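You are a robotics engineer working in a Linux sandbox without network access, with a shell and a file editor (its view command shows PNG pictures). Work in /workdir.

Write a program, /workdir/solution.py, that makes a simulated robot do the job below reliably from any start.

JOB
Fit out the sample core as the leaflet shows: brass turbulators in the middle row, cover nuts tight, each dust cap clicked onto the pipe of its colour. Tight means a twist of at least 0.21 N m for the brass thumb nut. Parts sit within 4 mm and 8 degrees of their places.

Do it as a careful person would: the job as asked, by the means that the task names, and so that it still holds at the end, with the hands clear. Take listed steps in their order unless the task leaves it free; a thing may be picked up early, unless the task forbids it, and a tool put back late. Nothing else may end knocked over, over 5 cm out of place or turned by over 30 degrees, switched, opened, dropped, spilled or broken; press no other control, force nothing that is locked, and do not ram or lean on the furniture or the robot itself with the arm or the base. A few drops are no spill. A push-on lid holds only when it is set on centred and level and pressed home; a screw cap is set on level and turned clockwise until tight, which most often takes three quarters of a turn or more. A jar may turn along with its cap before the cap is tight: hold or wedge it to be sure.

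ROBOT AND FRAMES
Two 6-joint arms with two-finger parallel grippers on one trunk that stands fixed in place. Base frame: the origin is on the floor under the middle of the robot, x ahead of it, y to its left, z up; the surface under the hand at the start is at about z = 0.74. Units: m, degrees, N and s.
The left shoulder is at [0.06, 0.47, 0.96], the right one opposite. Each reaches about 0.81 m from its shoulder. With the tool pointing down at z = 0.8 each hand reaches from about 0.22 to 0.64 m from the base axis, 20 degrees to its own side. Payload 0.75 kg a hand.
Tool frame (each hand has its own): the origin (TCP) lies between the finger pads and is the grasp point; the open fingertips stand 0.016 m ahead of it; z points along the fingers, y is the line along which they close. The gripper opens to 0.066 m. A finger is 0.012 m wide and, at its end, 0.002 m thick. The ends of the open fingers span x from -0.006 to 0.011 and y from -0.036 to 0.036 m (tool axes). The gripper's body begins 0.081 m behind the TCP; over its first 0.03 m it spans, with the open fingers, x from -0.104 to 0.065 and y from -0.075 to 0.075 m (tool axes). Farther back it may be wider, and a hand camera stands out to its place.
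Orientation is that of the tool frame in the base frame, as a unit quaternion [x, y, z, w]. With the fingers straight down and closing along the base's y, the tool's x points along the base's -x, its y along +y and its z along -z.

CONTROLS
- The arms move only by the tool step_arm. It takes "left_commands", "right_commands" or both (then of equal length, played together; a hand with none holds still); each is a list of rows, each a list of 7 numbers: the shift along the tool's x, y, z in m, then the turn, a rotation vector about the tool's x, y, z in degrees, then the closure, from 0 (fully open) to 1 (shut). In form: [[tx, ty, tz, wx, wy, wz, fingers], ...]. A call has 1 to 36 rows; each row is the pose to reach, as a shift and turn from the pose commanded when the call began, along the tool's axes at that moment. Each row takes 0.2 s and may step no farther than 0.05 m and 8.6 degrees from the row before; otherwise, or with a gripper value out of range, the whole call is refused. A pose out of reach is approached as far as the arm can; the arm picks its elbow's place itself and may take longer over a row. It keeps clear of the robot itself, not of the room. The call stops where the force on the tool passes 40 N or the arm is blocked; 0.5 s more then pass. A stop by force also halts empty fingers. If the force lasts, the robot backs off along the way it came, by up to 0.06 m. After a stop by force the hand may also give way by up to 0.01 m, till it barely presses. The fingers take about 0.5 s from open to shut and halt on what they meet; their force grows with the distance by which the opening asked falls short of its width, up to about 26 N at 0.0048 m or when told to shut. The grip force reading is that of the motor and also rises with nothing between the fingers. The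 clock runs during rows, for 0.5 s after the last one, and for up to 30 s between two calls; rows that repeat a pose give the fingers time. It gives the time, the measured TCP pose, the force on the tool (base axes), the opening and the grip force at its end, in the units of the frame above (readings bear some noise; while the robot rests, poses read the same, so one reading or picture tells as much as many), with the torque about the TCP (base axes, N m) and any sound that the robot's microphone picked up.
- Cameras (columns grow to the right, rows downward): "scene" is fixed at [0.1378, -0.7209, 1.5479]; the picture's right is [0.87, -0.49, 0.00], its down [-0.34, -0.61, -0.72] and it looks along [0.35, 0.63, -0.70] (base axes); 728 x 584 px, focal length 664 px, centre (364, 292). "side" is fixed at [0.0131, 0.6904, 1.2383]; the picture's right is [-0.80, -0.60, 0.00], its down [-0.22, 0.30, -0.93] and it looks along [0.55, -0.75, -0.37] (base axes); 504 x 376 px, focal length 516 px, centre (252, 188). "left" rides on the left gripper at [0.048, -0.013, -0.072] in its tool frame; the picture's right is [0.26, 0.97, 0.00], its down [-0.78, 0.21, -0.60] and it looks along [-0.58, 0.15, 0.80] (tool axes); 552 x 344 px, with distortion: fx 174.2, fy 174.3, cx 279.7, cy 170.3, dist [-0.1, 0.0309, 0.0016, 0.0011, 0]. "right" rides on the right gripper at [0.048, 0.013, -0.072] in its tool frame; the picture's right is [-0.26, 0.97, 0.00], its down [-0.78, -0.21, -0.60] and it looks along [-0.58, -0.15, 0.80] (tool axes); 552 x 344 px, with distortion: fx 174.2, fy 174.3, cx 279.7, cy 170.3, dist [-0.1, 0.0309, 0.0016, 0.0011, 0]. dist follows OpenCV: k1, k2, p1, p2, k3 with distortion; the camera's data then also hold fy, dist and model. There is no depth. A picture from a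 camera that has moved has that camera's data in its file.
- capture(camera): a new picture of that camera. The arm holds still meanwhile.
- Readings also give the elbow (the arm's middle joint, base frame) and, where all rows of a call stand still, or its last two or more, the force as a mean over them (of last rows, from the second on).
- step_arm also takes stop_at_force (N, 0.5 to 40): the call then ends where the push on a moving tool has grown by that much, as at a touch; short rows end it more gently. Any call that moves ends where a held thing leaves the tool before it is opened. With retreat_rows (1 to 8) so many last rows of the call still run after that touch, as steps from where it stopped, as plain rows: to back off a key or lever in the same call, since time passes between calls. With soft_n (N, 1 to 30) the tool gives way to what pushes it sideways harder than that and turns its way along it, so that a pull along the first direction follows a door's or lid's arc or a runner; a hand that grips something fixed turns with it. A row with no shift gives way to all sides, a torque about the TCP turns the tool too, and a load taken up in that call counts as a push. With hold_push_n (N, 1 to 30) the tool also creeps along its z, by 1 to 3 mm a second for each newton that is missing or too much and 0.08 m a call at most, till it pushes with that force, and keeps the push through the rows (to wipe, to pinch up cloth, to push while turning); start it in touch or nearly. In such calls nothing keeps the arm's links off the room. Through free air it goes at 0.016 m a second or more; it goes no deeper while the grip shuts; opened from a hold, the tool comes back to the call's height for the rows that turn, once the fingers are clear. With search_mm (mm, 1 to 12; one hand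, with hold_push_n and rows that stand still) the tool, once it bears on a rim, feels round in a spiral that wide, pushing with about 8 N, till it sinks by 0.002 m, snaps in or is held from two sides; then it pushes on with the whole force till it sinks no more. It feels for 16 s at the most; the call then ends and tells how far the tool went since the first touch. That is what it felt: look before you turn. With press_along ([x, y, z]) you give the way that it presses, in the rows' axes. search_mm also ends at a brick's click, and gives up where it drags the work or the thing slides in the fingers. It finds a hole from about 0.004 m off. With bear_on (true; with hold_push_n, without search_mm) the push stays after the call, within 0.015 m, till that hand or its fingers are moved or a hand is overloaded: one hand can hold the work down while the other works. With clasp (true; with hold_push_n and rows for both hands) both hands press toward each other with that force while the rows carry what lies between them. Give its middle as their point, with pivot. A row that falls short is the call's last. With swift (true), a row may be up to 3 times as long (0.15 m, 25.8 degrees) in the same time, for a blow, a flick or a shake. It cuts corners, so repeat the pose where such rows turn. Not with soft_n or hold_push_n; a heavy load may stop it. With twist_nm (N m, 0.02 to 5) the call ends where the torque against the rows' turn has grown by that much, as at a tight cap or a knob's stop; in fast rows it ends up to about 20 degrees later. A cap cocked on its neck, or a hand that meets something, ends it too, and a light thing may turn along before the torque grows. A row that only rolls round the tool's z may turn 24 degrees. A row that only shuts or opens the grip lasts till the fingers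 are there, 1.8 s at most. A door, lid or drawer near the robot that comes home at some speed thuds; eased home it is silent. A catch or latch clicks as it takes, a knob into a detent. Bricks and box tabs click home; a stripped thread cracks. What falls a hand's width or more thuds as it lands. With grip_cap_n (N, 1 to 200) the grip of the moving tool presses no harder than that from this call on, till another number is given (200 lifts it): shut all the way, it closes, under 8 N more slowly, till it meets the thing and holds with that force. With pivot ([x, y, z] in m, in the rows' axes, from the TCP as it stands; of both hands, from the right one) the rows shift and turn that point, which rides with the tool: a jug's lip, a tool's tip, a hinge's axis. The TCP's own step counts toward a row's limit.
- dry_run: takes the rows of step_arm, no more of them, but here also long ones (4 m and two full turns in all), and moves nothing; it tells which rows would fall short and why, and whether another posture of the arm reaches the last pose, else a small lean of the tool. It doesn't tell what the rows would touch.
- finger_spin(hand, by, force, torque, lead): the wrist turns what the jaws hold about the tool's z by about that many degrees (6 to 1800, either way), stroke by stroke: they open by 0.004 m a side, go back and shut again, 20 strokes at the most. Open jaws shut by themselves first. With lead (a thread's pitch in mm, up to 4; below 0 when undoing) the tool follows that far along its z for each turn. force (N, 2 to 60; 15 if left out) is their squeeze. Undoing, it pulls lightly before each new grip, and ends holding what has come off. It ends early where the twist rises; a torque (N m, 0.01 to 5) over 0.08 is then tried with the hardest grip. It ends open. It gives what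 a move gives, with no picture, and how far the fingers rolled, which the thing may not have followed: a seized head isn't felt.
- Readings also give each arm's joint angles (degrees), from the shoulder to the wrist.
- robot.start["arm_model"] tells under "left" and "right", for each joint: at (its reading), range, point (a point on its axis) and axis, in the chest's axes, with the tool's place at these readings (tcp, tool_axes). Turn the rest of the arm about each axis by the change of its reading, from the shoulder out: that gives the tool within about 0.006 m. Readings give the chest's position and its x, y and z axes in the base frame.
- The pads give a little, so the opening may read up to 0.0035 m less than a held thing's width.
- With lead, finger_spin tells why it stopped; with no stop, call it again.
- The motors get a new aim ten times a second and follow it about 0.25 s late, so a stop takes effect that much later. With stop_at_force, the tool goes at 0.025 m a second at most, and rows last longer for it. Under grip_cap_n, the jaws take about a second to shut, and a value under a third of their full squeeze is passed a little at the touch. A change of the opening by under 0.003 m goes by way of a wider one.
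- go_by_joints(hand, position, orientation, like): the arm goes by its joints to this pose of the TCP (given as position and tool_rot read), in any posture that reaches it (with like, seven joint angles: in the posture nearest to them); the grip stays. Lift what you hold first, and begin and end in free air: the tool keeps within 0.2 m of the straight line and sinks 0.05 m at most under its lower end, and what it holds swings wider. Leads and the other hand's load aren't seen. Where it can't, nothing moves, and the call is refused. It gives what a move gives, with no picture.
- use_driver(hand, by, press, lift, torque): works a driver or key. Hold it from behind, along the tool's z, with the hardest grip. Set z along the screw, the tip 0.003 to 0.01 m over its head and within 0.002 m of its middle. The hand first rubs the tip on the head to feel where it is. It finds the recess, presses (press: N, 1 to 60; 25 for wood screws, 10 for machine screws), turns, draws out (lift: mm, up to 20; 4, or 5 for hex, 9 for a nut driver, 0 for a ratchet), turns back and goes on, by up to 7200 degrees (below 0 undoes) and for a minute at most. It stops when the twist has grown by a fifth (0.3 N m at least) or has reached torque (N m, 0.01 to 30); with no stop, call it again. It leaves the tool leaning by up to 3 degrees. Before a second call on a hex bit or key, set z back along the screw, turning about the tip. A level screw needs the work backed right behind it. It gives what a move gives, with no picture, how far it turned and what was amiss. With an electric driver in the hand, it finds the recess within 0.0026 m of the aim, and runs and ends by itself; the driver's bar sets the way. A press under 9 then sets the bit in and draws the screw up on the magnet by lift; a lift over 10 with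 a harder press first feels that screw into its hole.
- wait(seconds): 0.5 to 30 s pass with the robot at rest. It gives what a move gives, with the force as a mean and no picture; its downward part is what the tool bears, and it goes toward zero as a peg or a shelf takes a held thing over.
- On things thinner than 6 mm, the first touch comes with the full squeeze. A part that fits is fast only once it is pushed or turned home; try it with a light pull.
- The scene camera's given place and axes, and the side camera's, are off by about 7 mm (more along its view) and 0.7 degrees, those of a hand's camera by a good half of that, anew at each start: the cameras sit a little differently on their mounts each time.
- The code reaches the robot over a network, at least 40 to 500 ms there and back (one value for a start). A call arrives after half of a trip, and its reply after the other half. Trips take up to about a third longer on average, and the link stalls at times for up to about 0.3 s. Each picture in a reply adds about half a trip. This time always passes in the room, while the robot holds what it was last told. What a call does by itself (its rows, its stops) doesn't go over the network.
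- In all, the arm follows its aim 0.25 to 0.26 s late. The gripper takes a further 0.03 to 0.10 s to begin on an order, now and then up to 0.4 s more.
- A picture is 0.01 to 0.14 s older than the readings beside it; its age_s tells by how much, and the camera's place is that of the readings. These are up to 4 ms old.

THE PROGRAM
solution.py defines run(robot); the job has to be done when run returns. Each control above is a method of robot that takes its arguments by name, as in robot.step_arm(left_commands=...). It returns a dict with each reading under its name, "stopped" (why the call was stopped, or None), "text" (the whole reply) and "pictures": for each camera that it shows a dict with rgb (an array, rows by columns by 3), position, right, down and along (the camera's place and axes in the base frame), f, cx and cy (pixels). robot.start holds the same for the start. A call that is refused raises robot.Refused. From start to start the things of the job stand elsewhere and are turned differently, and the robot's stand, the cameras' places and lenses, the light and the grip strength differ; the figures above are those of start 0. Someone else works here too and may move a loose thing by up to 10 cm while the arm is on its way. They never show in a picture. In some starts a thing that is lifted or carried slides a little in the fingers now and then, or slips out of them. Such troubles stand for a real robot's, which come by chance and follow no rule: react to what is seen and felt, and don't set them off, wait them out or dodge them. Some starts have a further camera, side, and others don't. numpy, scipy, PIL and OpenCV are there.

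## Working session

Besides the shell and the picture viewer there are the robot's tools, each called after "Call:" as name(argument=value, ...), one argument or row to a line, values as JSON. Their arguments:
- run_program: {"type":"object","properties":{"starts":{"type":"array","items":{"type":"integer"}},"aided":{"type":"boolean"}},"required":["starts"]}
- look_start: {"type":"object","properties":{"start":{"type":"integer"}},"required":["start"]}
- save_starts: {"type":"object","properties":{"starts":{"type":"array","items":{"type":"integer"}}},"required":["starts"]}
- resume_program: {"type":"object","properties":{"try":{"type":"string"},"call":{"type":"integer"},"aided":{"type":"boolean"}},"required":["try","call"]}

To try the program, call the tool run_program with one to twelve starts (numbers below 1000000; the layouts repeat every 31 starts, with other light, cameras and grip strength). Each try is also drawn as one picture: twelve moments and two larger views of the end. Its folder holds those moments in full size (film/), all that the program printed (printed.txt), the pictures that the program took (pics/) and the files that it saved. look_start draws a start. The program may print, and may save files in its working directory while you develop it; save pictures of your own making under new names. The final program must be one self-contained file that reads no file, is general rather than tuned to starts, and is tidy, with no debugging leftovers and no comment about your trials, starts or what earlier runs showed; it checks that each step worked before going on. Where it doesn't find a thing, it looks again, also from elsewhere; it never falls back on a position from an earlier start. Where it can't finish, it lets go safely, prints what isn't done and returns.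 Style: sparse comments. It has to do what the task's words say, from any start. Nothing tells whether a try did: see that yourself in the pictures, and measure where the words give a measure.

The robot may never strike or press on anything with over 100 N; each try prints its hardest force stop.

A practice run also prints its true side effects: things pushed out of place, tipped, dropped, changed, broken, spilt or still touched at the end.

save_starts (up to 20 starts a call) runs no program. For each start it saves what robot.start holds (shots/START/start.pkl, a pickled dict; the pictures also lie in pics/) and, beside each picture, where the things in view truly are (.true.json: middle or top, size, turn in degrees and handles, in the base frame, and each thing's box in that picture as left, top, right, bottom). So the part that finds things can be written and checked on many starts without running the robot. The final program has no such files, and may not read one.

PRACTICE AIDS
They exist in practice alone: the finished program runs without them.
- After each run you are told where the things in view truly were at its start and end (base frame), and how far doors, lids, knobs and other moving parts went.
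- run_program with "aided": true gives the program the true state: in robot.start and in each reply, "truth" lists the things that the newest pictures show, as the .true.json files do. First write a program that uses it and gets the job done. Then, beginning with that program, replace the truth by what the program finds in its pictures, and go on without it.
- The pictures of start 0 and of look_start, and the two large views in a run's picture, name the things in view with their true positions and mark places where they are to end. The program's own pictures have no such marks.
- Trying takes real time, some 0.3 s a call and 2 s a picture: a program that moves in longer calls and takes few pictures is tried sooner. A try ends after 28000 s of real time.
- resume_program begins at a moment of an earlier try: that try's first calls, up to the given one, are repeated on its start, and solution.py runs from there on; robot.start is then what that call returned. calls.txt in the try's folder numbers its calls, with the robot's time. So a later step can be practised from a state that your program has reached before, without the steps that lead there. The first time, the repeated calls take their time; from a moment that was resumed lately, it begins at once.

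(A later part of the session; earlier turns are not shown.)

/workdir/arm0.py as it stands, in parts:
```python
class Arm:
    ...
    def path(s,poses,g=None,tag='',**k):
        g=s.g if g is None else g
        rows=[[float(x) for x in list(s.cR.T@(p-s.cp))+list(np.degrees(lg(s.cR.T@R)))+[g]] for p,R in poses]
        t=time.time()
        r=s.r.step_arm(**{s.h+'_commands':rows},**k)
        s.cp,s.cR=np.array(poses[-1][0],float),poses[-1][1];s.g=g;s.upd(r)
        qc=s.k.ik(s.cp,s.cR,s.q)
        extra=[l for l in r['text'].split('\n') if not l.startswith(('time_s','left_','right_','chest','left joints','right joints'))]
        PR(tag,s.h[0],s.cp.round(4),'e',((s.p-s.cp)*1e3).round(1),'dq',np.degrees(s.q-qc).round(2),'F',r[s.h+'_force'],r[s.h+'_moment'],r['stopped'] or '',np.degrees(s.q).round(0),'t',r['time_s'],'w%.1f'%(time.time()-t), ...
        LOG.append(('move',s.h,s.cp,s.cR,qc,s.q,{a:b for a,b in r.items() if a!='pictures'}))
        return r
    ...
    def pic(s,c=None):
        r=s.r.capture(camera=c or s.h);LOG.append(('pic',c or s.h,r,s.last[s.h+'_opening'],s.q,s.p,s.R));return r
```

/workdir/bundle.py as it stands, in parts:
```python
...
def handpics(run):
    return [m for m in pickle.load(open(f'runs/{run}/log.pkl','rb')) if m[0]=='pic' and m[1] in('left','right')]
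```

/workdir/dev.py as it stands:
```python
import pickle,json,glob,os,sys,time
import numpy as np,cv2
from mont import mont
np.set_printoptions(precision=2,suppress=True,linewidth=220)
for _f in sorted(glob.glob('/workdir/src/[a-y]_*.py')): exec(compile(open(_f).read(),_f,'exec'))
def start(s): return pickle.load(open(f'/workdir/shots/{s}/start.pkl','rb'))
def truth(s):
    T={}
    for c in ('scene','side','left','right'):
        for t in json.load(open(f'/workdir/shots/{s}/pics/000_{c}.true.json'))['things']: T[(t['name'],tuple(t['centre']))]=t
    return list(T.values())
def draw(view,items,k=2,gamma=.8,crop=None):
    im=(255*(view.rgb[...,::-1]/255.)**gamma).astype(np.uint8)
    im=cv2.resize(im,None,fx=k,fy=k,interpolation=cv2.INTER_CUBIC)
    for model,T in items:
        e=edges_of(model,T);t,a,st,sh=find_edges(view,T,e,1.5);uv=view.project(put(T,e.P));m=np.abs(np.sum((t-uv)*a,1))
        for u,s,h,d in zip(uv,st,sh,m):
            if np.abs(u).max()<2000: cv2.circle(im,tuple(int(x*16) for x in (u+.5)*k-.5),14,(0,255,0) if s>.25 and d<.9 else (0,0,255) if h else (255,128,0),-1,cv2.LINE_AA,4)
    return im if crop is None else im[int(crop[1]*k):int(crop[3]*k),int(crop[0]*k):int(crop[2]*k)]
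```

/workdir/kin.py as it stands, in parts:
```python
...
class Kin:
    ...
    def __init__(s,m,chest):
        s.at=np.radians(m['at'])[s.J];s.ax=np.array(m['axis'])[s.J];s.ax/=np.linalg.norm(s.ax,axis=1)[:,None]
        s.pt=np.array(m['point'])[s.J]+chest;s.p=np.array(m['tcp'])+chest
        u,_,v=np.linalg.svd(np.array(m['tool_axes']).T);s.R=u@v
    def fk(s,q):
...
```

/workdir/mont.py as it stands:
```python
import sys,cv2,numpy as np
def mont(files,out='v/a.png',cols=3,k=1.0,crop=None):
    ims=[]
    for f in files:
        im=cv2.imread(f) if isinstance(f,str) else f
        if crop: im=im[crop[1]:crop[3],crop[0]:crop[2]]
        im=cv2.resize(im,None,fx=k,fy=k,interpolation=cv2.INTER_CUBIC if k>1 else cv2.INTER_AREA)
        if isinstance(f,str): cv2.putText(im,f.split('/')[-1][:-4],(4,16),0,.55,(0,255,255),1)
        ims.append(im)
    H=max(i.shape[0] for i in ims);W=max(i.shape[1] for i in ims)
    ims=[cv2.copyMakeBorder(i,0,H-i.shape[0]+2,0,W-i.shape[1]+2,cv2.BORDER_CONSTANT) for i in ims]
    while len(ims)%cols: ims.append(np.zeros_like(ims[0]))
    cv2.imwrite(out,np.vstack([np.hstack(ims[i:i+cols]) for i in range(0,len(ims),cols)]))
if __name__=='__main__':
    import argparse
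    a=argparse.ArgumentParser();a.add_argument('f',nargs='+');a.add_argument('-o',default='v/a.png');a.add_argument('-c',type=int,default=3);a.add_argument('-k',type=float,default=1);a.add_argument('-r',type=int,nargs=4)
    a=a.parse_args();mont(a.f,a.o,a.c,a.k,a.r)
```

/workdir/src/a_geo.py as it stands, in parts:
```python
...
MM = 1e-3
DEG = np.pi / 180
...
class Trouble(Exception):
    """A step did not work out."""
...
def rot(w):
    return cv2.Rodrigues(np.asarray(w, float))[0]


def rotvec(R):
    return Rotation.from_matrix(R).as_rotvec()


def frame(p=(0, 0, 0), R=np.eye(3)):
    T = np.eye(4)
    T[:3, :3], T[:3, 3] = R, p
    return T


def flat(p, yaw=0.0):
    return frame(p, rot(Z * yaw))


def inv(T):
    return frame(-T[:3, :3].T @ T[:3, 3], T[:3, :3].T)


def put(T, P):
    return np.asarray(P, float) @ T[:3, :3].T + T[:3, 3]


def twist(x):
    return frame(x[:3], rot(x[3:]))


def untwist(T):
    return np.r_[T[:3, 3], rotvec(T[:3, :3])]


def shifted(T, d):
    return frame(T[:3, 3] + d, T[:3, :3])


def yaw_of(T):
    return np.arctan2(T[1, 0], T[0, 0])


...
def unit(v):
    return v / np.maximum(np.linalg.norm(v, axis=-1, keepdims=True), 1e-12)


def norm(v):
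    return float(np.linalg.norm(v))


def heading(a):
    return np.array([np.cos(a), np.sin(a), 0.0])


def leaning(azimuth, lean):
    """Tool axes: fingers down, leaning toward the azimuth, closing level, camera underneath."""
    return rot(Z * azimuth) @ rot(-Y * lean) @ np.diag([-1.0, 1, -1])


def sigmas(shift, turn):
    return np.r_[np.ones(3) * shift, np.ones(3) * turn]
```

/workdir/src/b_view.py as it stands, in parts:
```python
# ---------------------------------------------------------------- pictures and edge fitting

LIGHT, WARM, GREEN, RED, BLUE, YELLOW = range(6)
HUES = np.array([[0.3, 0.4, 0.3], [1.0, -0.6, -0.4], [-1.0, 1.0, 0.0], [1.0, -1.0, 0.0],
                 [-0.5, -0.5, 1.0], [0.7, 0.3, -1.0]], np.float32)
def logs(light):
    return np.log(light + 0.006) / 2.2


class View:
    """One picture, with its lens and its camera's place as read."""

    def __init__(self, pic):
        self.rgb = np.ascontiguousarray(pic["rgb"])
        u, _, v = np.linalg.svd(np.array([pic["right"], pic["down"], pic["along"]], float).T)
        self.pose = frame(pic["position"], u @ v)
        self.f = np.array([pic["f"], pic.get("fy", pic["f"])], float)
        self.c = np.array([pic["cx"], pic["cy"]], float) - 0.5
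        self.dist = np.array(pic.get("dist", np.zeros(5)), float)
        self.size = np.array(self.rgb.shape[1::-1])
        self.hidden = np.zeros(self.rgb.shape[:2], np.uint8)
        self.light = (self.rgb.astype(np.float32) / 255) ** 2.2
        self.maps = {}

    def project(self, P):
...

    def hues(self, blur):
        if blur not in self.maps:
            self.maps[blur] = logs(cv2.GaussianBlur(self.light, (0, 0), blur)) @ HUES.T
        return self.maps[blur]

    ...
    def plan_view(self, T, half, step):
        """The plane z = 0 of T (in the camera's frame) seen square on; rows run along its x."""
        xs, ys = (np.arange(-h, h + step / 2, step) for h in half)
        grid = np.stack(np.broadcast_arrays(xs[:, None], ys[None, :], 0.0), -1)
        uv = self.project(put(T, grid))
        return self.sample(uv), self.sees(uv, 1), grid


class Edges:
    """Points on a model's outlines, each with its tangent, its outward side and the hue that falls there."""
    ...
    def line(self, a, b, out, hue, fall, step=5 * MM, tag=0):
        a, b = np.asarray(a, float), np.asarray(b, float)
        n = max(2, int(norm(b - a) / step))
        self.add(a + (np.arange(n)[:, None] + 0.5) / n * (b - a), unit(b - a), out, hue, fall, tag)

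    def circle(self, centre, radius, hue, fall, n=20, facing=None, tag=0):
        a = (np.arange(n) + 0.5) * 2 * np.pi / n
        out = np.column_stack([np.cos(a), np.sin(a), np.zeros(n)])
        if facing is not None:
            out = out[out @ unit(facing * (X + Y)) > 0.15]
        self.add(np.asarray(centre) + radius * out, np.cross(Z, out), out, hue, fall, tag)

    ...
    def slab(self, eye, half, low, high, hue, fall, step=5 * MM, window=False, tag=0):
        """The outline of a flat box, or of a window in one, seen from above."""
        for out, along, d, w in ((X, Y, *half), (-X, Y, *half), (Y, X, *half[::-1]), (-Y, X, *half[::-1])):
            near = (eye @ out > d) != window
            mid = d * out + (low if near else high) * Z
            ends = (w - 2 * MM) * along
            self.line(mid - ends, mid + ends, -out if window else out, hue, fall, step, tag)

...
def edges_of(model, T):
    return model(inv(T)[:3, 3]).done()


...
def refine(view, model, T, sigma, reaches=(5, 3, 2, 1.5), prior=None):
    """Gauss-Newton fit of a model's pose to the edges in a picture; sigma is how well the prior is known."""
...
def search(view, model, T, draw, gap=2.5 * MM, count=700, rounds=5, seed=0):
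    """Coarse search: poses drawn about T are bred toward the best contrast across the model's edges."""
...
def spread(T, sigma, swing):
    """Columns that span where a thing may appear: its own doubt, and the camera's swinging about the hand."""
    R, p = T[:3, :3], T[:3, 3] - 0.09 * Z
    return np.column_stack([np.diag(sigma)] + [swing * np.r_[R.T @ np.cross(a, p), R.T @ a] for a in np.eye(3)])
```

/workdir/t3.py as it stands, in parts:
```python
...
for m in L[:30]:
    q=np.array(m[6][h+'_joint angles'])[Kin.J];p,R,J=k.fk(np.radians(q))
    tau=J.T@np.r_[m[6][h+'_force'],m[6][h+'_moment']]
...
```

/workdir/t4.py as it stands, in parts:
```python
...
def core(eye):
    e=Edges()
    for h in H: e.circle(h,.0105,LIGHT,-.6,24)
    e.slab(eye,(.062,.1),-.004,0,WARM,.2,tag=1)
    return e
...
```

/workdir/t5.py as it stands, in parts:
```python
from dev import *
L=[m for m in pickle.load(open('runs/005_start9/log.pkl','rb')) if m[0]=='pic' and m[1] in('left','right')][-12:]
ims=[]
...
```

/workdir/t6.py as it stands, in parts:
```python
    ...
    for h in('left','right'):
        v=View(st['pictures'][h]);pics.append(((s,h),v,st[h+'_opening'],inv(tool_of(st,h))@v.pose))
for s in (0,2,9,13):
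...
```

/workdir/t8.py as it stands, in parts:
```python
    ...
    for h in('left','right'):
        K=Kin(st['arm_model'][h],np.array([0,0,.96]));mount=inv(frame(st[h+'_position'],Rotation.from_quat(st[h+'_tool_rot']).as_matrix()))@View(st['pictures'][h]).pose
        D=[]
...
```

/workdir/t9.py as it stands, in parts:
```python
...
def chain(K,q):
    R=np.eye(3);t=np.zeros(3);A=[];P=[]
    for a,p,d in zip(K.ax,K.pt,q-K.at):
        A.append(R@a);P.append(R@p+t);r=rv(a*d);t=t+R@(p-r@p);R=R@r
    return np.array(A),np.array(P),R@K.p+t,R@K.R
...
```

```bash
cd /workdir; python - <<'E'
s=open('src/a_geo.py').read()
s=s.replace('''def frame(p=''','''def squared_up(M):
    u, _, v = np.linalg.svd(np.asarray(M, float))
    return u @ v


def frame(p=''')
open('src/a_geo.py','w').write(s)
s=open('src/b_view.py').read()
s=s.replace('''        u, _, v = np.linalg.svd(np.array([pic["right"], pic["down"], pic["along"]], float).T)
        self.pose = frame(pic["position"], u @ v)
''','''        self.read = frame(pic["position"], squared_up(np.transpose([pic["right"], pic["down"], pic["along"]])))
        self.pose = self.read
''').replace('"""One picture, with its lens and its camera\'s place as read."""','"""One picture, with its lens and its camera\'s place: as read, and as best known."""')
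s=s.replace('''    def hues(self, blur):''','''    def hide(self, P, margin=1):
        """Marks as hidden what lies behind the hull of these points (camera frame)."""
        uv = np.clip(self.project(P[P[:, 2] > 2 * MM]), -2000, 2000)
        if len(uv) > 2:
            hull = cv2.convexHull(np.rint(uv * 8).astype(np.int32))
            cv2.fillConvexPoly(self.hidden, hull, 1, shift=3)
            cv2.polylines(self.hidden, [hull], True, 1, 2 * margin + 1, shift=3)

    def hues(self, blur):''')
s=s.rstrip()+'''


def scan(view, model, centre, half, yaws, gap=4 * MM, step=2.5 * MM, keep=4):
    """Slides a flat model over a level patch of the room and gives its likeliest places."""
    pad = int(0.14 / step)
    light, seen, grid = view.plan_view(inv(view.pose) @ frame(centre), np.add(half, pad * step), step)
    hues = logs(cv2.GaussianBlur(light, (0, 0), 0.8)) @ HUES.T
    hues[~seen] = np.nan
    hues = np.ascontiguousarray(hues.transpose(2, 0, 1))
    rows, cols = np.subtract(seen.shape, 2 * pad)
    best, turn = np.full((rows, cols), -1e9), np.zeros((rows, cols))
    for yaw in yaws:
        e = edges_of(model, flat(-Z, yaw))
        pick = np.flatnonzero(np.abs(e.P[:, 2]) < 5 * MM)
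        score = np.zeros((rows, cols), np.float32)
        for n in pick[::1 + len(pick) // 110]:
            (a, b), (c, d) = (pad + np.rint(put(flat(0, yaw), e.P[n] + g * e.out[n])[:2] / step).astype(int)
                              for g in (-gap, gap))
            gain = (hues[e.hue[n], a:a + rows, b:b + cols] - hues[e.hue[n], c:c + rows, d:d + cols]) / e.fall[n]
            score += np.nan_to_num(np.clip(gain, -0.5, 1), nan=0.1)
        turn[score > best] = yaw
        best = np.maximum(best, score)
    places = []
    for _ in range(keep):
        i, j = np.unravel_index(best.argmax(), best.shape)
        places.append(flat(centre + grid[i + pad, j + pad], turn[i, j]))
        best[max(i - 5, 0):i + 6, max(j - 5, 0):j + 6] = -1e9
    return places
'''
open('src/b_view.py','w').write(s)
E
cat > src/c_parts.py <<'E'


# ---------------------------------------------------------------- the parts' shapes

TABLE = 0.74
SHEET = TABLE + 0.072
HALF_SHEET = (0.062, 0.100)
BACK_ROW = [np.array([0.032, 0.038 * k, 0]) for k in (-1.5, -0.5, 0.5, 1.5)]
MIDDLE_ROW = [np.array([0.0, 0.038 * k, 0]) for k in (-1, 0, 1)]
FRONT_ROW = [hole * (-1, 1, 1) for hole in BACK_ROW]
TUBES = BACK_ROW + MIDDLE_ROW + FRONT_ROW
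TUBE_RADIUS = 10.4 * MM


def core_model(eye):
    e = Edges()
    for n, hole in enumerate(TUBES):
        e.circle(hole, TUBE_RADIUS, LIGHT, -0.6, 20, tag=n)
    e.slab(eye, HALF_SHEET, -3 * MM, 0, WARM, 0.2, tag=-1)
    return e


def finger_points(opening, side, points):
    """Points on a finger, given in mm as (x, outward from the pad, z), in the tool's frame."""
    return (np.array(points) * MM + opening / 2 * Y) * (1, side, 1)


def fingers_model(opening):
    def model(eye):
        e = Edges()
        for side in (-1, 1):
            for ends, out, step in (([(4.1, 0.15, 15.5), (-0.2, 0.05, 15.3)], Z - side * Y, 0.8 * MM),
                                    ([(-2.6, 0.3, 12.6), (-21.9, 5.7, -40.2)], -X - side * Y, 4 * MM),
                                    ([(8.55, 3.55, 12.3), (13.1, 12.9, -9.8)], X + side * Y + Z, 2 * MM)):
                e.line(*finger_points(opening, side, ends), out, LIGHT, -0.5, step)
        return e
    return model


FINGER_HULLS = [[(-2, 0, 15.5), (6, 0, 15.5), (8, 3, 15), (-2, 3, 15), (15.5, 17.5, -20), (17, 3, -20),
                 (-26, 6, -50), (-31, 7, -64), (17, 3, -50)],
                [(15.5, 17.5, -20), (17, 3, -20), (19, 38, -31), (26, 5, -36), (26, 42, -42), (29, 5, -48),
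                 (26, 44, -56), (26, 5, -66), (-31, 7, -66), (-31, 44, -66)]]


def filled(points):
    """The points, and more along every line between two of them."""
    t = np.linspace(0, 1, 6)[:, None, None, None]
    return (points[:, None] * t + points[None] * (1 - t)).reshape(-1, 3)
E
cat > src/d_arm.py <<'E'


# ---------------------------------------------------------------- arms

WRIST = 0.2
STRETCH = 0.595
OPEN = 0.066


class Chain:
    """An arm's kinematics."""

    def __init__(self, model, chest):
        self.used = [i for i, axis in enumerate(model["axis"]) if norm(axis) > 0.5]
        self.at = np.radians(model["at"])[self.used]
        self.limits = np.radians(model["range"])[self.used]
        self.axes = unit(np.array(model["axis"])[self.used])
        self.points = np.array(model["point"])[self.used] + chest
        self.tcp = frame(chest + model["tcp"], squared_up(np.transpose(model["tool_axes"])))
        self.shoulder = self.points[1]

    def forward(self, q):
        T, axes, points = np.eye(4), [], []
        for axis, point, turn in zip(self.axes, self.points, q - self.at):
            axes.append(T[:3, :3] @ axis)
            points.append(put(T, point))
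            R = rot(axis * turn)
            T = T @ frame(point - R @ point, R)
        return T @ self.tcp, np.array(axes), np.array(points)

    def inverse(self, T, q):
        for _ in range(60):
            now, axes, points = self.forward(q)
            miss = np.r_[T[:3, 3] - now[:3, 3], rotvec(T[:3, :3] @ now[:3, :3].T)]
            if np.abs(miss).max() < 1e-6:
                return q
            J = np.vstack([np.cross(axes, now[:3, 3] - points).T, axes.T])
            step = np.linalg.solve(J.T @ J + 1e-7 * np.eye(6), J.T @ miss)
            q = q + step * min(1.0, 0.25 / np.abs(step).max())
        raise Trouble("a pose is out of reach")


def between(A, B, t):
    """A pose on the way from A to B; the wrist goes straight, so it stays within reach."""
    R = A[:3, :3] @ rot(t * rotvec(A[:3, :3].T @ B[:3, :3]))
    return frame((1 - t) * put(A, -WRIST * Z) + t * put(B, -WRIST * Z) + WRIST * R[:, 2], R)


def apart(A, B, shift, turn):
    """How many steps of this shift and turn lie between two poses."""
    d = untwist(inv(A) @ B)
    return max(norm(d[:3]) / shift, norm(d[3:]) / turn)


class Arm:
    """One arm, moved in true poses: the joints' offsets and their friction are made up for."""

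    DEAD = np.array([0.015, 0.015, 0.025, 0.05, 0.05, 0.08]) * DEG

    def __init__(self, robot, side):
        self.robot, self.side = robot, side
        self.sign = 1 if side == "left" else -1
        self.chain = Chain(robot.start["arm_model"][side], np.round(robot.start["chest position"], 2))
        self.offset = np.zeros(6)
        self.lead = np.array([[-0.2, -2.2, -0.6, -0.35, -0.35, -0.35], [0.2, 0.3, 0.6, 0.35, 0.35, 0.35]]) * DEG
        self.closure = 0.0
        self.note(robot.start)
        self.aim = self.q
        self.adrift = False
        self.mount_read = inv(self.chain.forward(self.q)[0]) @ View(robot.start["pictures"][side]).read
        self.mount = self.mount_read

    def note(self, reply):
        self.reply = reply
        read = frame(reply[self.side + "_position"], Rotation.from_quat(reply[self.side + "_tool_rot"]).as_matrix())
        self.q = self.chain.inverse(read, np.radians(reply[self.side + "_joint angles"])[self.chain.used])
        self.opening = reply[self.side + "_opening"]
        self.force = np.array(reply[self.side + "_force"])

    @property
    def tool(self):
        return self.chain.forward(self.q + self.offset)[0]

    def bearing(self, p):
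        d = p - self.chain.shoulder
        return np.arctan2(d[1], d[0])

    def stretch(self, T):
        return norm(put(T, -WRIST * Z) - self.chain.shoulder)

    def look(self):
        view = View(self.robot.capture(camera=self.side)["pictures"][self.side])
        view.q = self.q = self.chain.inverse(view.read @ inv(self.mount_read), self.q)
        view.pose = self.tool @ self.mount
        for side in (-1, 1):
            for hull in FINGER_HULLS:
                view.hide(put(inv(self.mount), filled(finger_points(self.opening, side, hull))))
        return view

    def joints(self, poses):
        path = [self.q]
        for T in poses:
            q = self.chain.inverse(T, path[-1] + self.offset) - self.offset
            if np.any(np.abs(q - self.chain.limits.mean(1)) > np.ptp(self.chain.limits, axis=1) / 2 - 2 * DEG):
                raise Trouble("a joint would pass its limit")
            path.append(q)
        return path[1:]

    def send(self, aims, closure=None, **options):
        """Plays the motors' aims, with more rows wherever a step is too long."""
        self.closure = self.closure if closure is None else float(np.clip(closure, 0, 1))
        steps, last = [], self.aim
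        for aim in aims:
            n = 1 + int(apart(self.chain.forward(last)[0], self.chain.forward(aim)[0], 0.044, 7.8 * DEG))
            steps += [last + (aim - last) * (k + 1) / n for k in range(n)]
            last = aim
        for first in range(0, len(steps), 36):
            part, back = steps[first:first + 36], inv(self.chain.forward(self.aim)[0])
            rows = [(untwist(back @ self.chain.forward(q)[0]) / sigmas(1, DEG)).tolist() + [self.closure] for q in part]
            self.note(self.robot.step_arm(**{self.side + "_commands": rows}, **options))
            self.aim = part[-1]
            if self.reply["stopped"]:
                self.aim, self.adrift = self.q + self.lead.mean(0), True
                break
        return self.reply

    def follow(self, poses, closure=None, hold=2, learn=False, **options):
        """Goes through the poses; each motor is aimed ahead by what its friction swallows."""
        at, aim, way, aims = self.q, self.aim, np.zeros(6), []
        for q in self.joints(poses):
            moves = np.abs(q - at) > self.DEAD
            way = np.where(moves, np.sign(q - at), way)
            aim = np.where(moves, q + np.where(way > 0, self.lead[1], self.lead[0]), aim)
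            at = np.where(moves, q, at)
            aims.append(aim)
        self.send(aims + [aim] * hold, closure, **options)
        if learn and not self.reply["stopped"]:
            for row, sign in enumerate((-1, 1)):
                self.lead[row] += 0.8 * (way == sign) * np.clip(at - self.q, -0.5 * DEG, 0.5 * DEG)
        return self.reply

    def go(self, *goals, pace=0.035, **options):
        """Goes by way of the goals, easing into the last."""
        poses, last = [], self.tool
        for goal in goals:
            n = 1 + int(apart(last, goal, pace, min(7.5 * DEG, pace / 0.2)))
            poses += [between(last, goal, (k + 1) / n) for k in range(n)]
            last = goal
        return self.follow(poses, **options)

    def miss(self, goal, point=np.zeros(3)):
        return put(goal, point) - put(self.tool, point)

    def settle(self, goal, within=0.5 * MM, point=np.zeros(3), tries=5):
        for _ in range(tries):
            if norm(self.miss(goal, point)) < within and apart(self.tool, goal, 4 * within, 0.7 * DEG) < 1:
                return True
            self.go(goal, learn=True)
        return norm(self.miss(goal, point)) < 2 * within

    def grip(self, opening, rows=2, **options):
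        return self.send([self.aim] * rows, 1 - opening / OPEN, **options)


class Survey:
    """Finds the core's place, the joints' offsets and the cameras' mounts from sightings of core and fingers."""

    def __init__(self, arms):
        self.arms = arms
        self.core = None
        self.sightings = []
        self.mounts = {arm: np.zeros(6) for arm in arms}

    def add(self, arm, q, fit):
        """A sighting of the core, or of the fingers where q is None."""
        weight = np.linalg.inv(0.3 * fit.cov + np.diag(sigmas(0.25 * MM, 0.1 * DEG) ** 2))
        self.sightings.append((arm, q, fit.T, weight))
        for _ in range(3 if len(self.sightings) < 30 else 1):
            self.improve()

    def improve(self):
        sigma = np.r_[1, 1, 1.5 * MM, 1, np.tile(np.r_[np.array([1.5, 1, 1, 3, 3, 4]) * DEG,
                                                         2.5 * MM, 2.5 * MM, 4.5 * MM, [0.4 * DEG] * 3], 2)]
        state = np.concatenate([[0, 0, 0 if self.core is None else self.core[2, 3] - SHEET, 0]]
                               + [np.r_[arm.offset, self.mounts[arm]] for arm in self.arms])
        H, g = np.diag(sigma ** -2.0), -state / sigma ** 2
        for arm, q, seen, weight in self.sightings:
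            J, at = np.zeros((6, len(state))), 4 + 12 * self.arms.index(arm)
            T = inv(arm.mount)
            if q is not None:
                tool, axes, points = arm.chain.forward(q + arm.offset)
                T = T @ inv(tool) @ self.core
                back = self.core[:3, :3].T
                J[:3, :3], J[5, 3] = back, 1
                J[:, at:at + 6] = -np.vstack([back @ np.cross(axes, self.core[:3, 3] - points).T, back @ axes.T])
            back = T[:3, :3].T
            J[:3, at + 6:at + 9] = J[3:, at + 9:at + 12] = -back
            J[:3, at + 9:at + 12] = -back @ np.cross(np.eye(3), T[:3, 3]).T
            miss = untwist(inv(seen) @ T)
            trust = 1 / (1 + miss @ weight @ miss / 50) if len(self.sightings) > 14 else 1
            H += trust * J.T @ weight @ J
            g -= trust * J.T @ weight @ miss
        step = np.linalg.solve(H, g)
        if self.core is not None:
            self.core = flat(self.core[:3, 3] + step[:3], yaw_of(self.core) + step[3])
        for arm, d in zip(self.arms, step[4:].reshape(-1, 12)):
            arm.offset = arm.offset + d[:6]
            self.mounts[arm] = self.mounts[arm] + d[6:]
            arm.mount = arm.mount_read @ twist(self.mounts[arm])
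E
cat > t10.py <<'E'
from bundle import *
class Rb: pass
ims=[];t=time.time()
for s in range(31):
    r=Rb();r.start=start(s);o=[]
    for h in('left','right'):
        a=Arm(r,h);v=View(r.start['pictures'][h]);m=fingers_model(a.opening);T=inv(a.mount)
        sg=np.r_[.003,.003,.004,[.4*DEG]*3]
        f=refine(v,m,search(v,m,T,np.diag(sg),gap=.0012),sg,prior=T);o+=[f.share,f.rms,*(untwist(inv(a.mount)@inv(f.T))[:3]*1e3)]
    if min(o[0],o[5])<.9:print(s,np.array(o))
print(time.time()-t,np.sqrt(np.diag(f.cov))*1e3)
L=handpics('005_start9')[-12:];r.start=start(9)
for h in('right','left'):
    a=Arm(r,h)
    for k,m in enumerate([m for m in L if m[1]==h]):
        v=View(m[2]['pictures'][h]);md=fingers_model(m[3])
        if k==0: T=inv(a.mount);f=refine(v,md,search(v,md,T,np.diag(sg),gap=.0012),sg,prior=T)
        if k in(0,2,5):
            for side in (-1, 1):
                for hull in FINGER_HULLS: v.hide(put(f.T, filled(finger_points(m[3], side, hull))))
            im=draw(v,[],1,.5);im[v.hidden>0,2]+=50;ims.append(im)
mont(ims)
E
python t10.py
```

```text
1 [ 0.89  0.2  -0.04 -1.06  0.17  0.92  0.13 -2.78 -4.38  8.07]
22 [ 0.82  0.22 -2.54  1.89 -1.36  0.95  0.16  0.12  5.8  -4.25]
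4.280418634414673 [0.13 0.13 0.34 4.35 5.07 3.26]
```

View /workdir/v/a.png

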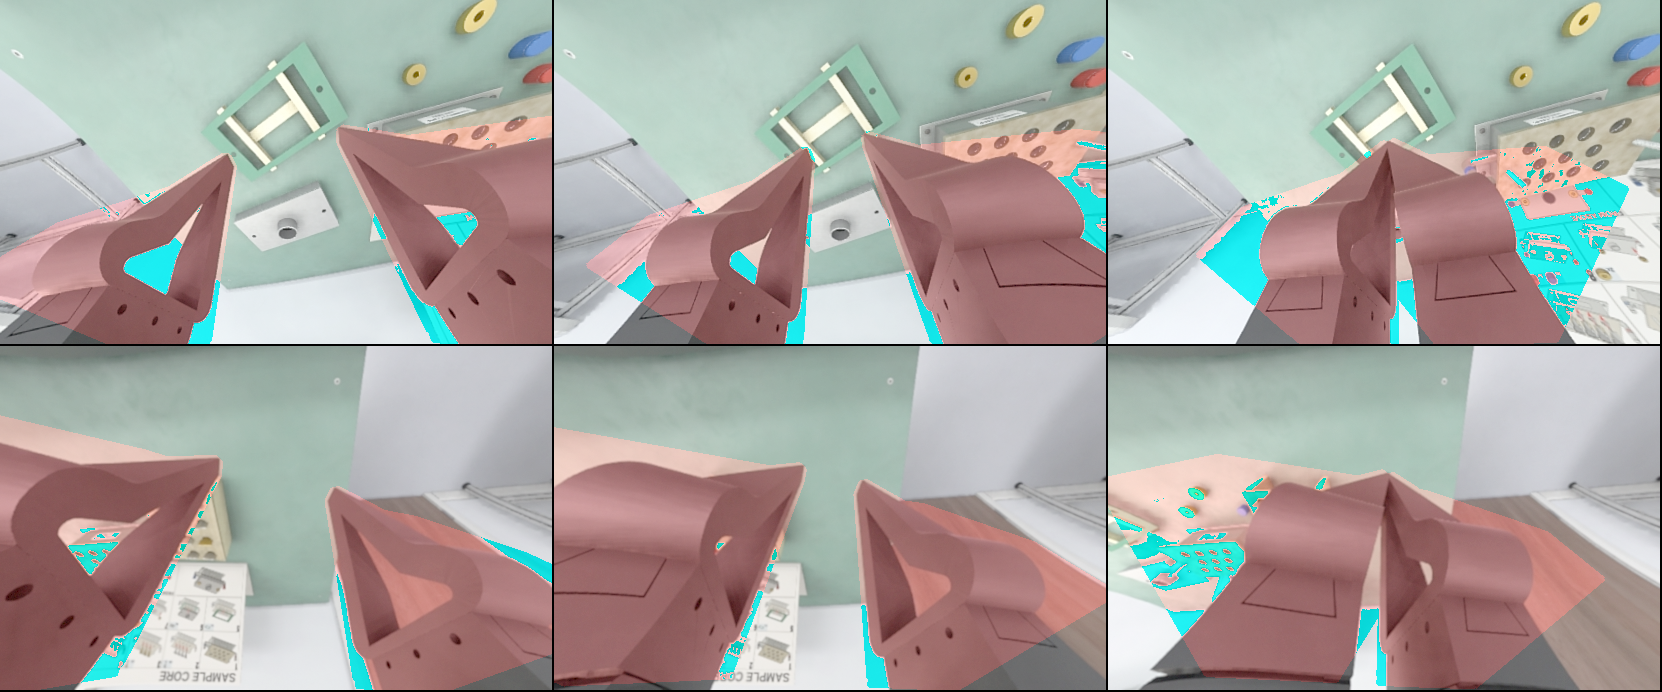

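```bash
cd /workdir; wc -l src/*.py; python - <<'E'
s=open('src/c_parts.py').read()
a=s.index('FINGER_HULLS');b=s.index('def filled')
s=s[:a]+'''FINGER_HULLS = [[(-2, 0, 15.5), (6, 0, 15.5), (8, 3, 15), (-2, 3, 15), (15.5, 17.5, -20), (17, 3, -20),
                 (-26, 6, -50), (-27, 8, -58), (17, 3, -50)],
                [(15.5, 19, -22), (17, 4, -22), (21, 22, -30), (22, 5, -30), (24, 23, -39), (25, 6, -39),
                 (24, 23, -48), (20, 8, -66), (20, 24, -68), (-25, 8, -68), (-25, 24, -68)]]


'''+s[b:]
open('src/c_parts.py','w').write(s)
s=open('t10.py').read().replace('range(31)','range(1)').replace("im[v.hidden>0,2]+=50","cv2.drawContours(im,cv2.findContours(v.hidden,0,1)[0],-1,(0,0,255),1)")
open('t10.py','w').write(s)
E
python t10.py; python - <<'E'
import sys;sys.path.insert(0,'/workdir')
from dev import *
print({tuple(t['foot_top_z']) for s in range(31) for t in truth(s)})
print({t['name'] for s in range(31) for t in truth(s)})
E
```

```text
   96 src/a_geo.py
  255 src/b_view.py
   49 src/c_parts.py
  209 src/d_arm.py
  609 total
0.18294596672058105 [0.14 0.12 0.35 4.27 5.12 3.32]
{(0.756, 0.758), (0.74, 0.757), (0.74, 0.79), (0.746, 0.826), (0.74, 0.755)}
{'header gasket', 'steel turbulator', 'header cover', 'brass turbulator', 'brass thumb nut', 'red dust cap'}
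```

View /workdir/v/a.png

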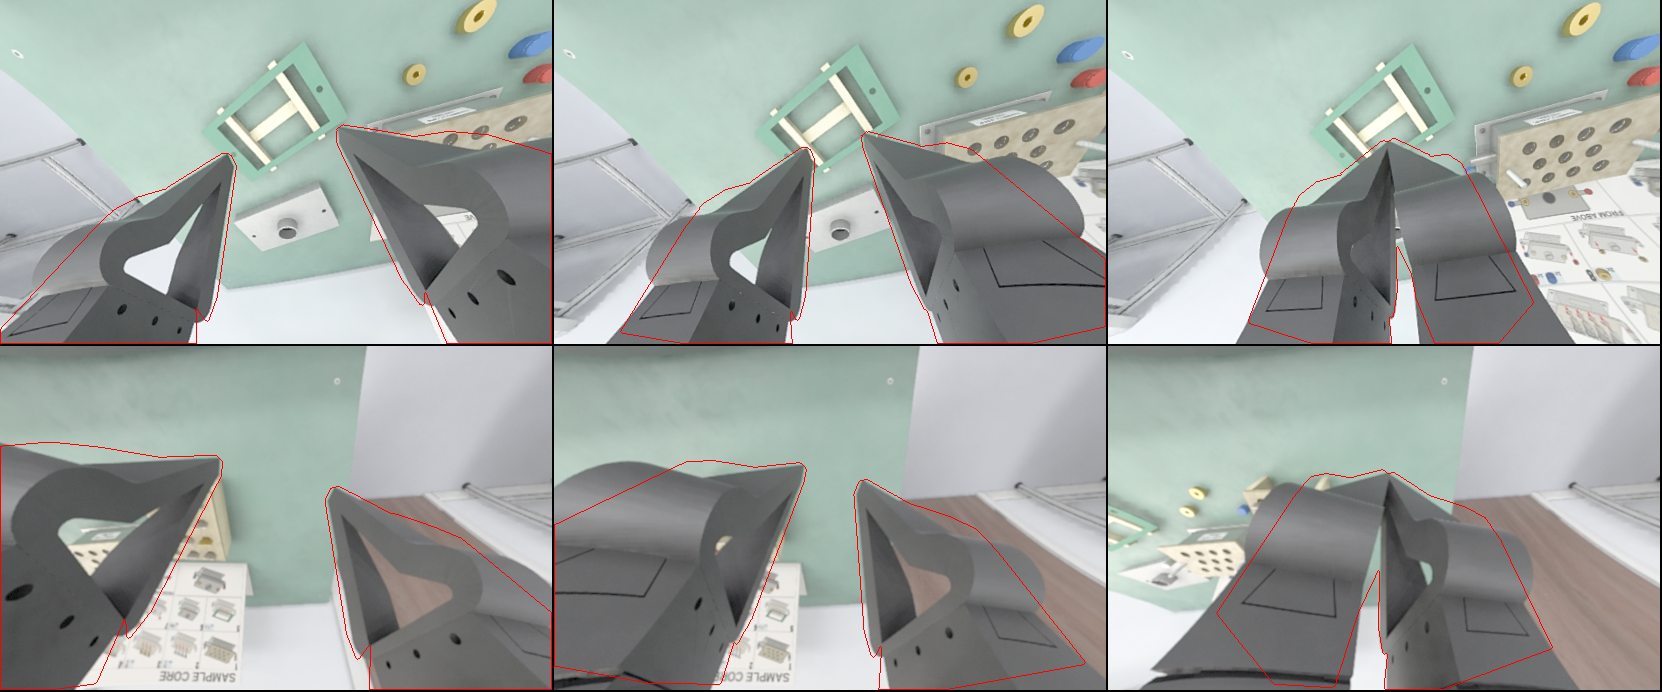

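```bash
cd /workdir; python - <<'E'
s=open('src/c_parts.py').read()
a=s.index('                [(15.5, 19, -22)');b=s.index('def filled')
s=s[:a]+'''                [(15.5, 18, -22), (16, 4, -22), (18, 26, -33), (18, 5, -31), (22.5, 32, -43), (23, 6, -42),
                 (24, 33, -53), (20, 8, -68), (20, 33, -68), (-25, 8, -68), (-25, 33, -68)]]


'''+s[b:]
open('src/c_parts.py','w').write(s)
E
cat > src/e_bench.py <<'E'


# ---------------------------------------------------------------- finding things

def viewpoint(point, distance, azimuth, lean, roll=0.0):
    """The tool's pose that shows a point in the clear part of the hand camera's picture."""
    R = leaning(azimuth, lean) @ rot(Z * roll)
    return frame(point - R @ (np.array([0.048, 0, -0.072]) + distance * unit(np.array([-0.17, 0, 1]))), R)


class Bench:
    """Both arms, and what their cameras have found."""

    def __init__(self, robot):
        self.robot = robot
        self.left, self.right = self.arms = [Arm(robot, "left"), Arm(robot, "right")]
        self.survey = Survey(self.arms)

    @property
    def core(self):
        return self.survey.core

    def park(self, arm):
        azimuth = -arm.sign * 12 * DEG
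        home = frame(arm.chain.shoulder + 0.33 * heading(azimuth) + 0.03 * Z, leaning(azimuth, 10 * DEG))
        here = arm.tool
        arm.go(shifted(here, max(0.0, SHEET + 0.12 - here[2, 3]) * Z), home, pace=0.045, hold=0)

    def regard(self, arm, point, distance, swing=0.0, lean=30 * DEG, roll=0.0):
        """Takes a picture of a point, leaning farther where the arm is too short."""
        while True:
            goal = viewpoint(point, distance, arm.bearing(point) + swing, lean, roll)
            if arm.stretch(goal) < STRETCH - 0.01:
                break
            lean, distance = min(lean + 2 * DEG, 50 * DEG), distance + 4 * MM
        arm.go(goal, pace=0.045, hold=3)
        return arm.look()

    def sight_fingers(self, arm, view):
        view.hidden, hidden = np.zeros_like(view.hidden), view.hidden
        model, T = fingers_model(arm.opening), inv(arm.mount_read)
        doubt = np.r_[3 * MM, 3 * MM, 4 * MM, [0.4 * DEG] * 3]
        fit = refine(view, model, search(view, model, T, np.diag(doubt), 1.2 * MM), 3 * doubt, prior=T)
        view.hidden = hidden
        if fit.share > 0.8:
            self.survey.add(arm, None, fit)
        return fit.share > 0.8

    def sight_core(self, arm, view, places=None, swing=0.0):
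        fits = []
        for place in places or [self.core]:
            T = inv(view.pose) @ place
            if swing:
                T = search(view, core_model, T, spread(T, sigmas(swing / 8, DEG), swing), 3 * MM)
            fits.append(refine(view, core_model, T, sigmas(0.02, 10 * DEG), (4, 2.5, 1.5) if swing else (2.5, 1.5)))
        fit = max(fits, key=lambda f: f.count)
        if fit.count < 110 or fit.share < 0.6:
            return False
        if self.core is None:
            place = view.pose @ fit.T
            self.survey.core = flat([*place[:2, 3], SHEET], yaw_of(place))
        self.survey.add(arm, view.q, fit)
        view.pose = arm.chain.forward(view.q + arm.offset)[0] @ arm.mount
        return True

    def calibrate(self, arm):
        ahead = np.array([0.56, 0.0, SHEET])
        for distance, shift, swing in ((0.28, 0, 0), (0.34, 0.12, 15), (0.34, -0.12, -15), (0.42, 0, 0)):
            centre = ahead + shift * Y if self.core is None else self.core[:3, 3]
            view = self.regard(arm, centre, distance, swing * DEG, 33 * DEG)
            self.sight_fingers(arm, view)
            places = scan(view, core_model, centre, (0.16, 0.2), np.arange(-24, 25, 4) * DEG, keep=3)
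            if self.sight_core(arm, view, places, 3 * DEG):
                break
        else:
            raise Trouble("the core is not in sight")
        seen = 0
        for n, (distance, swing, lean, roll) in enumerate((
                (0.2, 0, 38, 0), (0.21, 32, 28, 0), (0.24, 30, 42, -28), (0.33, 0, 45, 30), (0.26, -10, 15, -25),
                (0.21, -32, 28, 0), (0.22, -30, 44, 25), (0.18, 0, 30, 0))):
            view = self.regard(arm, self.core[:3, 3], distance, swing * DEG, lean * DEG, roll * DEG)
            if n % 3 == 0:
                self.sight_fingers(arm, view)
            seen += self.sight_core(arm, view, swing=(2 if n < 4 else 0.7) * DEG)
        if seen < 5:
            raise Trouble("the %s arm could not be calibrated" % arm.side)
E
cat > harness.py <<'E'


# ---- development harness
import pickle as _pk, time as _tm, traceback as _tb
np.set_printoptions(precision=2, suppress=True, linewidth=220)
_F = open('log.txt', 'w'); _LOG = []; _N = [0]
def PR(*a): print('[%d]' % _N[0], *a, file=_F, flush=True)
class _Rb:
    def __init__(s, r): s.r = r; s.start = r.start; s.Refused = r.Refused; s.truth = r.start.get('truth')
    def __getattr__(s, k):
        f = getattr(s.r, k)
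        def call(**kw):
            r = f(**kw); _N[0] += 1
            if r.get('truth'): s.truth = r['truth']
            if k != 'capture':
                ex = [l for l in r['text'].split('\n') if l and not l.startswith(('time_s', 'left_', 'right_', 'chest', 'left joints', 'right joints', 'truth'))]
                if ex or r['stopped']: PR('   >>', k, r['stopped'], str(ex)[:500])
            return r
        return call
_look = Arm.look
def _l(s, *a, **k):
    v = _look(s, *a, **k)
    _LOG.append(dict(n=_N[0], side=s.side, rgb=v.rgb, read=v.read, pose=v.pose, q=v.q, tool=s.tool, mount=s.mount, opening=s.opening, f=v.f, c=v.c, dist=v.dist, truth=getattr(s.robot, 'truth', None)))
    return v
Arm.look = _l
_send = Arm.send
def _s(s, aims, closure=None, **o):
    r = _send(s, aims, closure, **o); T = s.tool
    PR('  mv', s.side[0], len(aims), T[:3, 3] * 1e3, 'lag', (s.aim - s.q) / DEG, 'F', s.force, 'M', r[s.side + '_moment'], 'op %.1f %.1f' % (s.opening * 1e3, r[s.side + '_gripper_force']), 't', r['time_s'], o or '')
    return r
Arm.send = _s
_BENCH = []
_binit = Bench.__init__
def _bi(s, *a): _binit(s, *a); _BENCH.append(s)
Bench.__init__ = _bi
def _wrap(body):
    def run(robot):
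        try: body(_Rb(robot))
        except Exception: PR(_tb.format_exc()); print(_tb.format_exc()[-600:])
        b = _BENCH[-1]
        for e in _LOG: e.pop('rgb')
        _pk.dump(dict(pics=_LOG, core=b.core, arms={a.side: dict(offset=a.offset, mount=a.mount, lead=a.lead) for a in b.arms}), open('log.pkl', 'wb'))
    return run
E
cat > x1.py <<'E'
def body(robot):
    B=Bench(robot);L,R=B.arms;rng=np.random.default_rng(1)
    B.park(R);B.calibrate(L);PR('core',B.core[:3,3]*1e3,yaw_of(B.core)/DEG,L.offset/DEG)
    def pose(a,hole,z,th):
        p=put(B.core,hole)+z*Z
        while a.stretch(frame(p,leaning(a.bearing(p),th)))>STRETCH: th+=DEG
        return frame(p,leaning(a.bearing(p),th))
    def test(a,holes):
        for k,h in enumerate(holes):
            G=pose(a,h,.14,35*DEG);hold=(2,4)[k%2]
            a.go(G,hold=hold,learn=True);PR('far',hold,a.miss(G)*1e3)
            for i in range(3): a.go(G,hold=hold,learn=True);PR('it',i,a.miss(G)*1e3,untwist(inv(a.tool)@G)[3:]/DEG)
            a.note(robot.wait(seconds=2));PR('wait',a.miss(G)*1e3)
            for dz in(.004,.008,.012,.02,.02):
                G=shifted(G,-dz*Z);a.go(G,pace=.006,hold=hold,learn=True);PR('down',a.miss(G)*1e3)
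            G=shifted(G,.064*Z);a.go(G,pace=.02,hold=hold,learn=True);PR('up',a.miss(G)*1e3,a.lead/DEG)
    test(L,[TUBES[3],TUBES[9],TUBES[6],TUBES[10]])
    T=L.chain.forward(L.aim)[0];r=robot.go_by_joints(hand='left',position=T[:3,3].tolist(),orientation=Rotation.from_matrix(T[:3,:3]).as_quat().tolist(),like=L.reply['left_joint angles']);L.note(r);PR('gbj',(L.aim-L.q)/DEG,r['time_s']);L.send([L.aim])
    PR(robot.dry_run(left_commands=[[0,0,0,0,0,0,0],[0,0,.3,0,0,0,0]])['text'])
    B.regard(L,put(B.core,[0,.135,0]),.15,-20*DEG,40*DEG);B.regard(L,put(B.core,[0,.135,0]),.15,30*DEG,40*DEG)
    tr=robot.truth;rk=np.mean([t['centre'] for t in TR if 'turb' in t['name']],0);rk[2]=SHEET
    for d,sw,ln in((.25,0,15),(.17,0,30),(.17,-50,35),(.15,-65,35),(.2,40,30)):B.regard(L,rk,d,sw*DEG,ln*DEG)
    B.park(L);B.calibrate(R);PR('core',B.core[:3,3]*1e3,yaw_of(B.core)/DEG,L.offset/DEG,R.offset/DEG)
    test(R,[TUBES[0],TUBES[7]])
    B.regard(R,put(B.core,[0,-.135,0]),.15,-20*DEG,40*DEG);B.regard(R,put(B.core,[0,-.135,0]),.15,30*DEG,40*DEG)
    for t in TR:
        if 'turb' in t['name']: continue
        p=np.array(t['centre']);big='header' in t['name']
        if p[1]>.05: continue
        R.go(shifted(R.tool,max(0,.93-R.tool[2,3])*Z))
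        for d,sw,ln in(((.22,0,15),(.18,40,35),(.18,-40,35)) if big else ((.2,0,10),(.14,0,20))): B.regard(R,p,d,sw*DEG,ln*DEG)
    B.park(R)
def body0(robot):
    global TR
    TR=robot.truth;PR(TR);body(robot)
run=_wrap(body0)
E
cat > mk.sh <<'E'
#!/bin/bash
cd /workdir; cat src/[a-y]_*.py harness.py "$@" > solution.py; python -c "import ast;ast.parse(open('solution.py').read())"
E
chmod +x mk.sh; ./mk.sh x1.py; python - <<'E'
import sys;sys.path.insert(0,'/workdir')
from bundle import *
for s in (0,13):
  L=handpics(f'005_start{s}')
  for i in (0,44):
    v=View(L[i][2]['pictures'][L[i][1]]);t=time.time();P=scan(v,core_model,np.array([.56,0,SHEET]),(.16,.2),np.arange(-24,25,4)*DEG,keep=3);print([(p[:2,3]*1e3,yaw_of(p)/DEG) for p in P],time.time()-t)
E
```

```text
[(array([537.5, -82.5]), np.float64(0.0)), (array([535. , -42.5]), np.float64(0.0)), (array([ 535., -120.]), np.float64(0.0))] 0.16842317581176758
[(array([537.5, -75. ]), np.float64(8.0)), (array([532.5, -37.5]), np.float64(8.0)), (array([ 542.5, -112.5]), np.float64(8.0))] 0.15703368186950684
[(array([535., -65.]), np.float64(0.0)), (array([ 532.5, -102.5]), np.float64(0.0)), (array([535. , -27.5]), np.float64(0.0))] 0.16521644592285156
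[(array([535. , -72.5]), np.float64(4.0)), (array([532.5, -32.5]), np.float64(4.0)), (array([ 537.5, -110. ]), np.float64(4.0))] 0.16065669059753418
```

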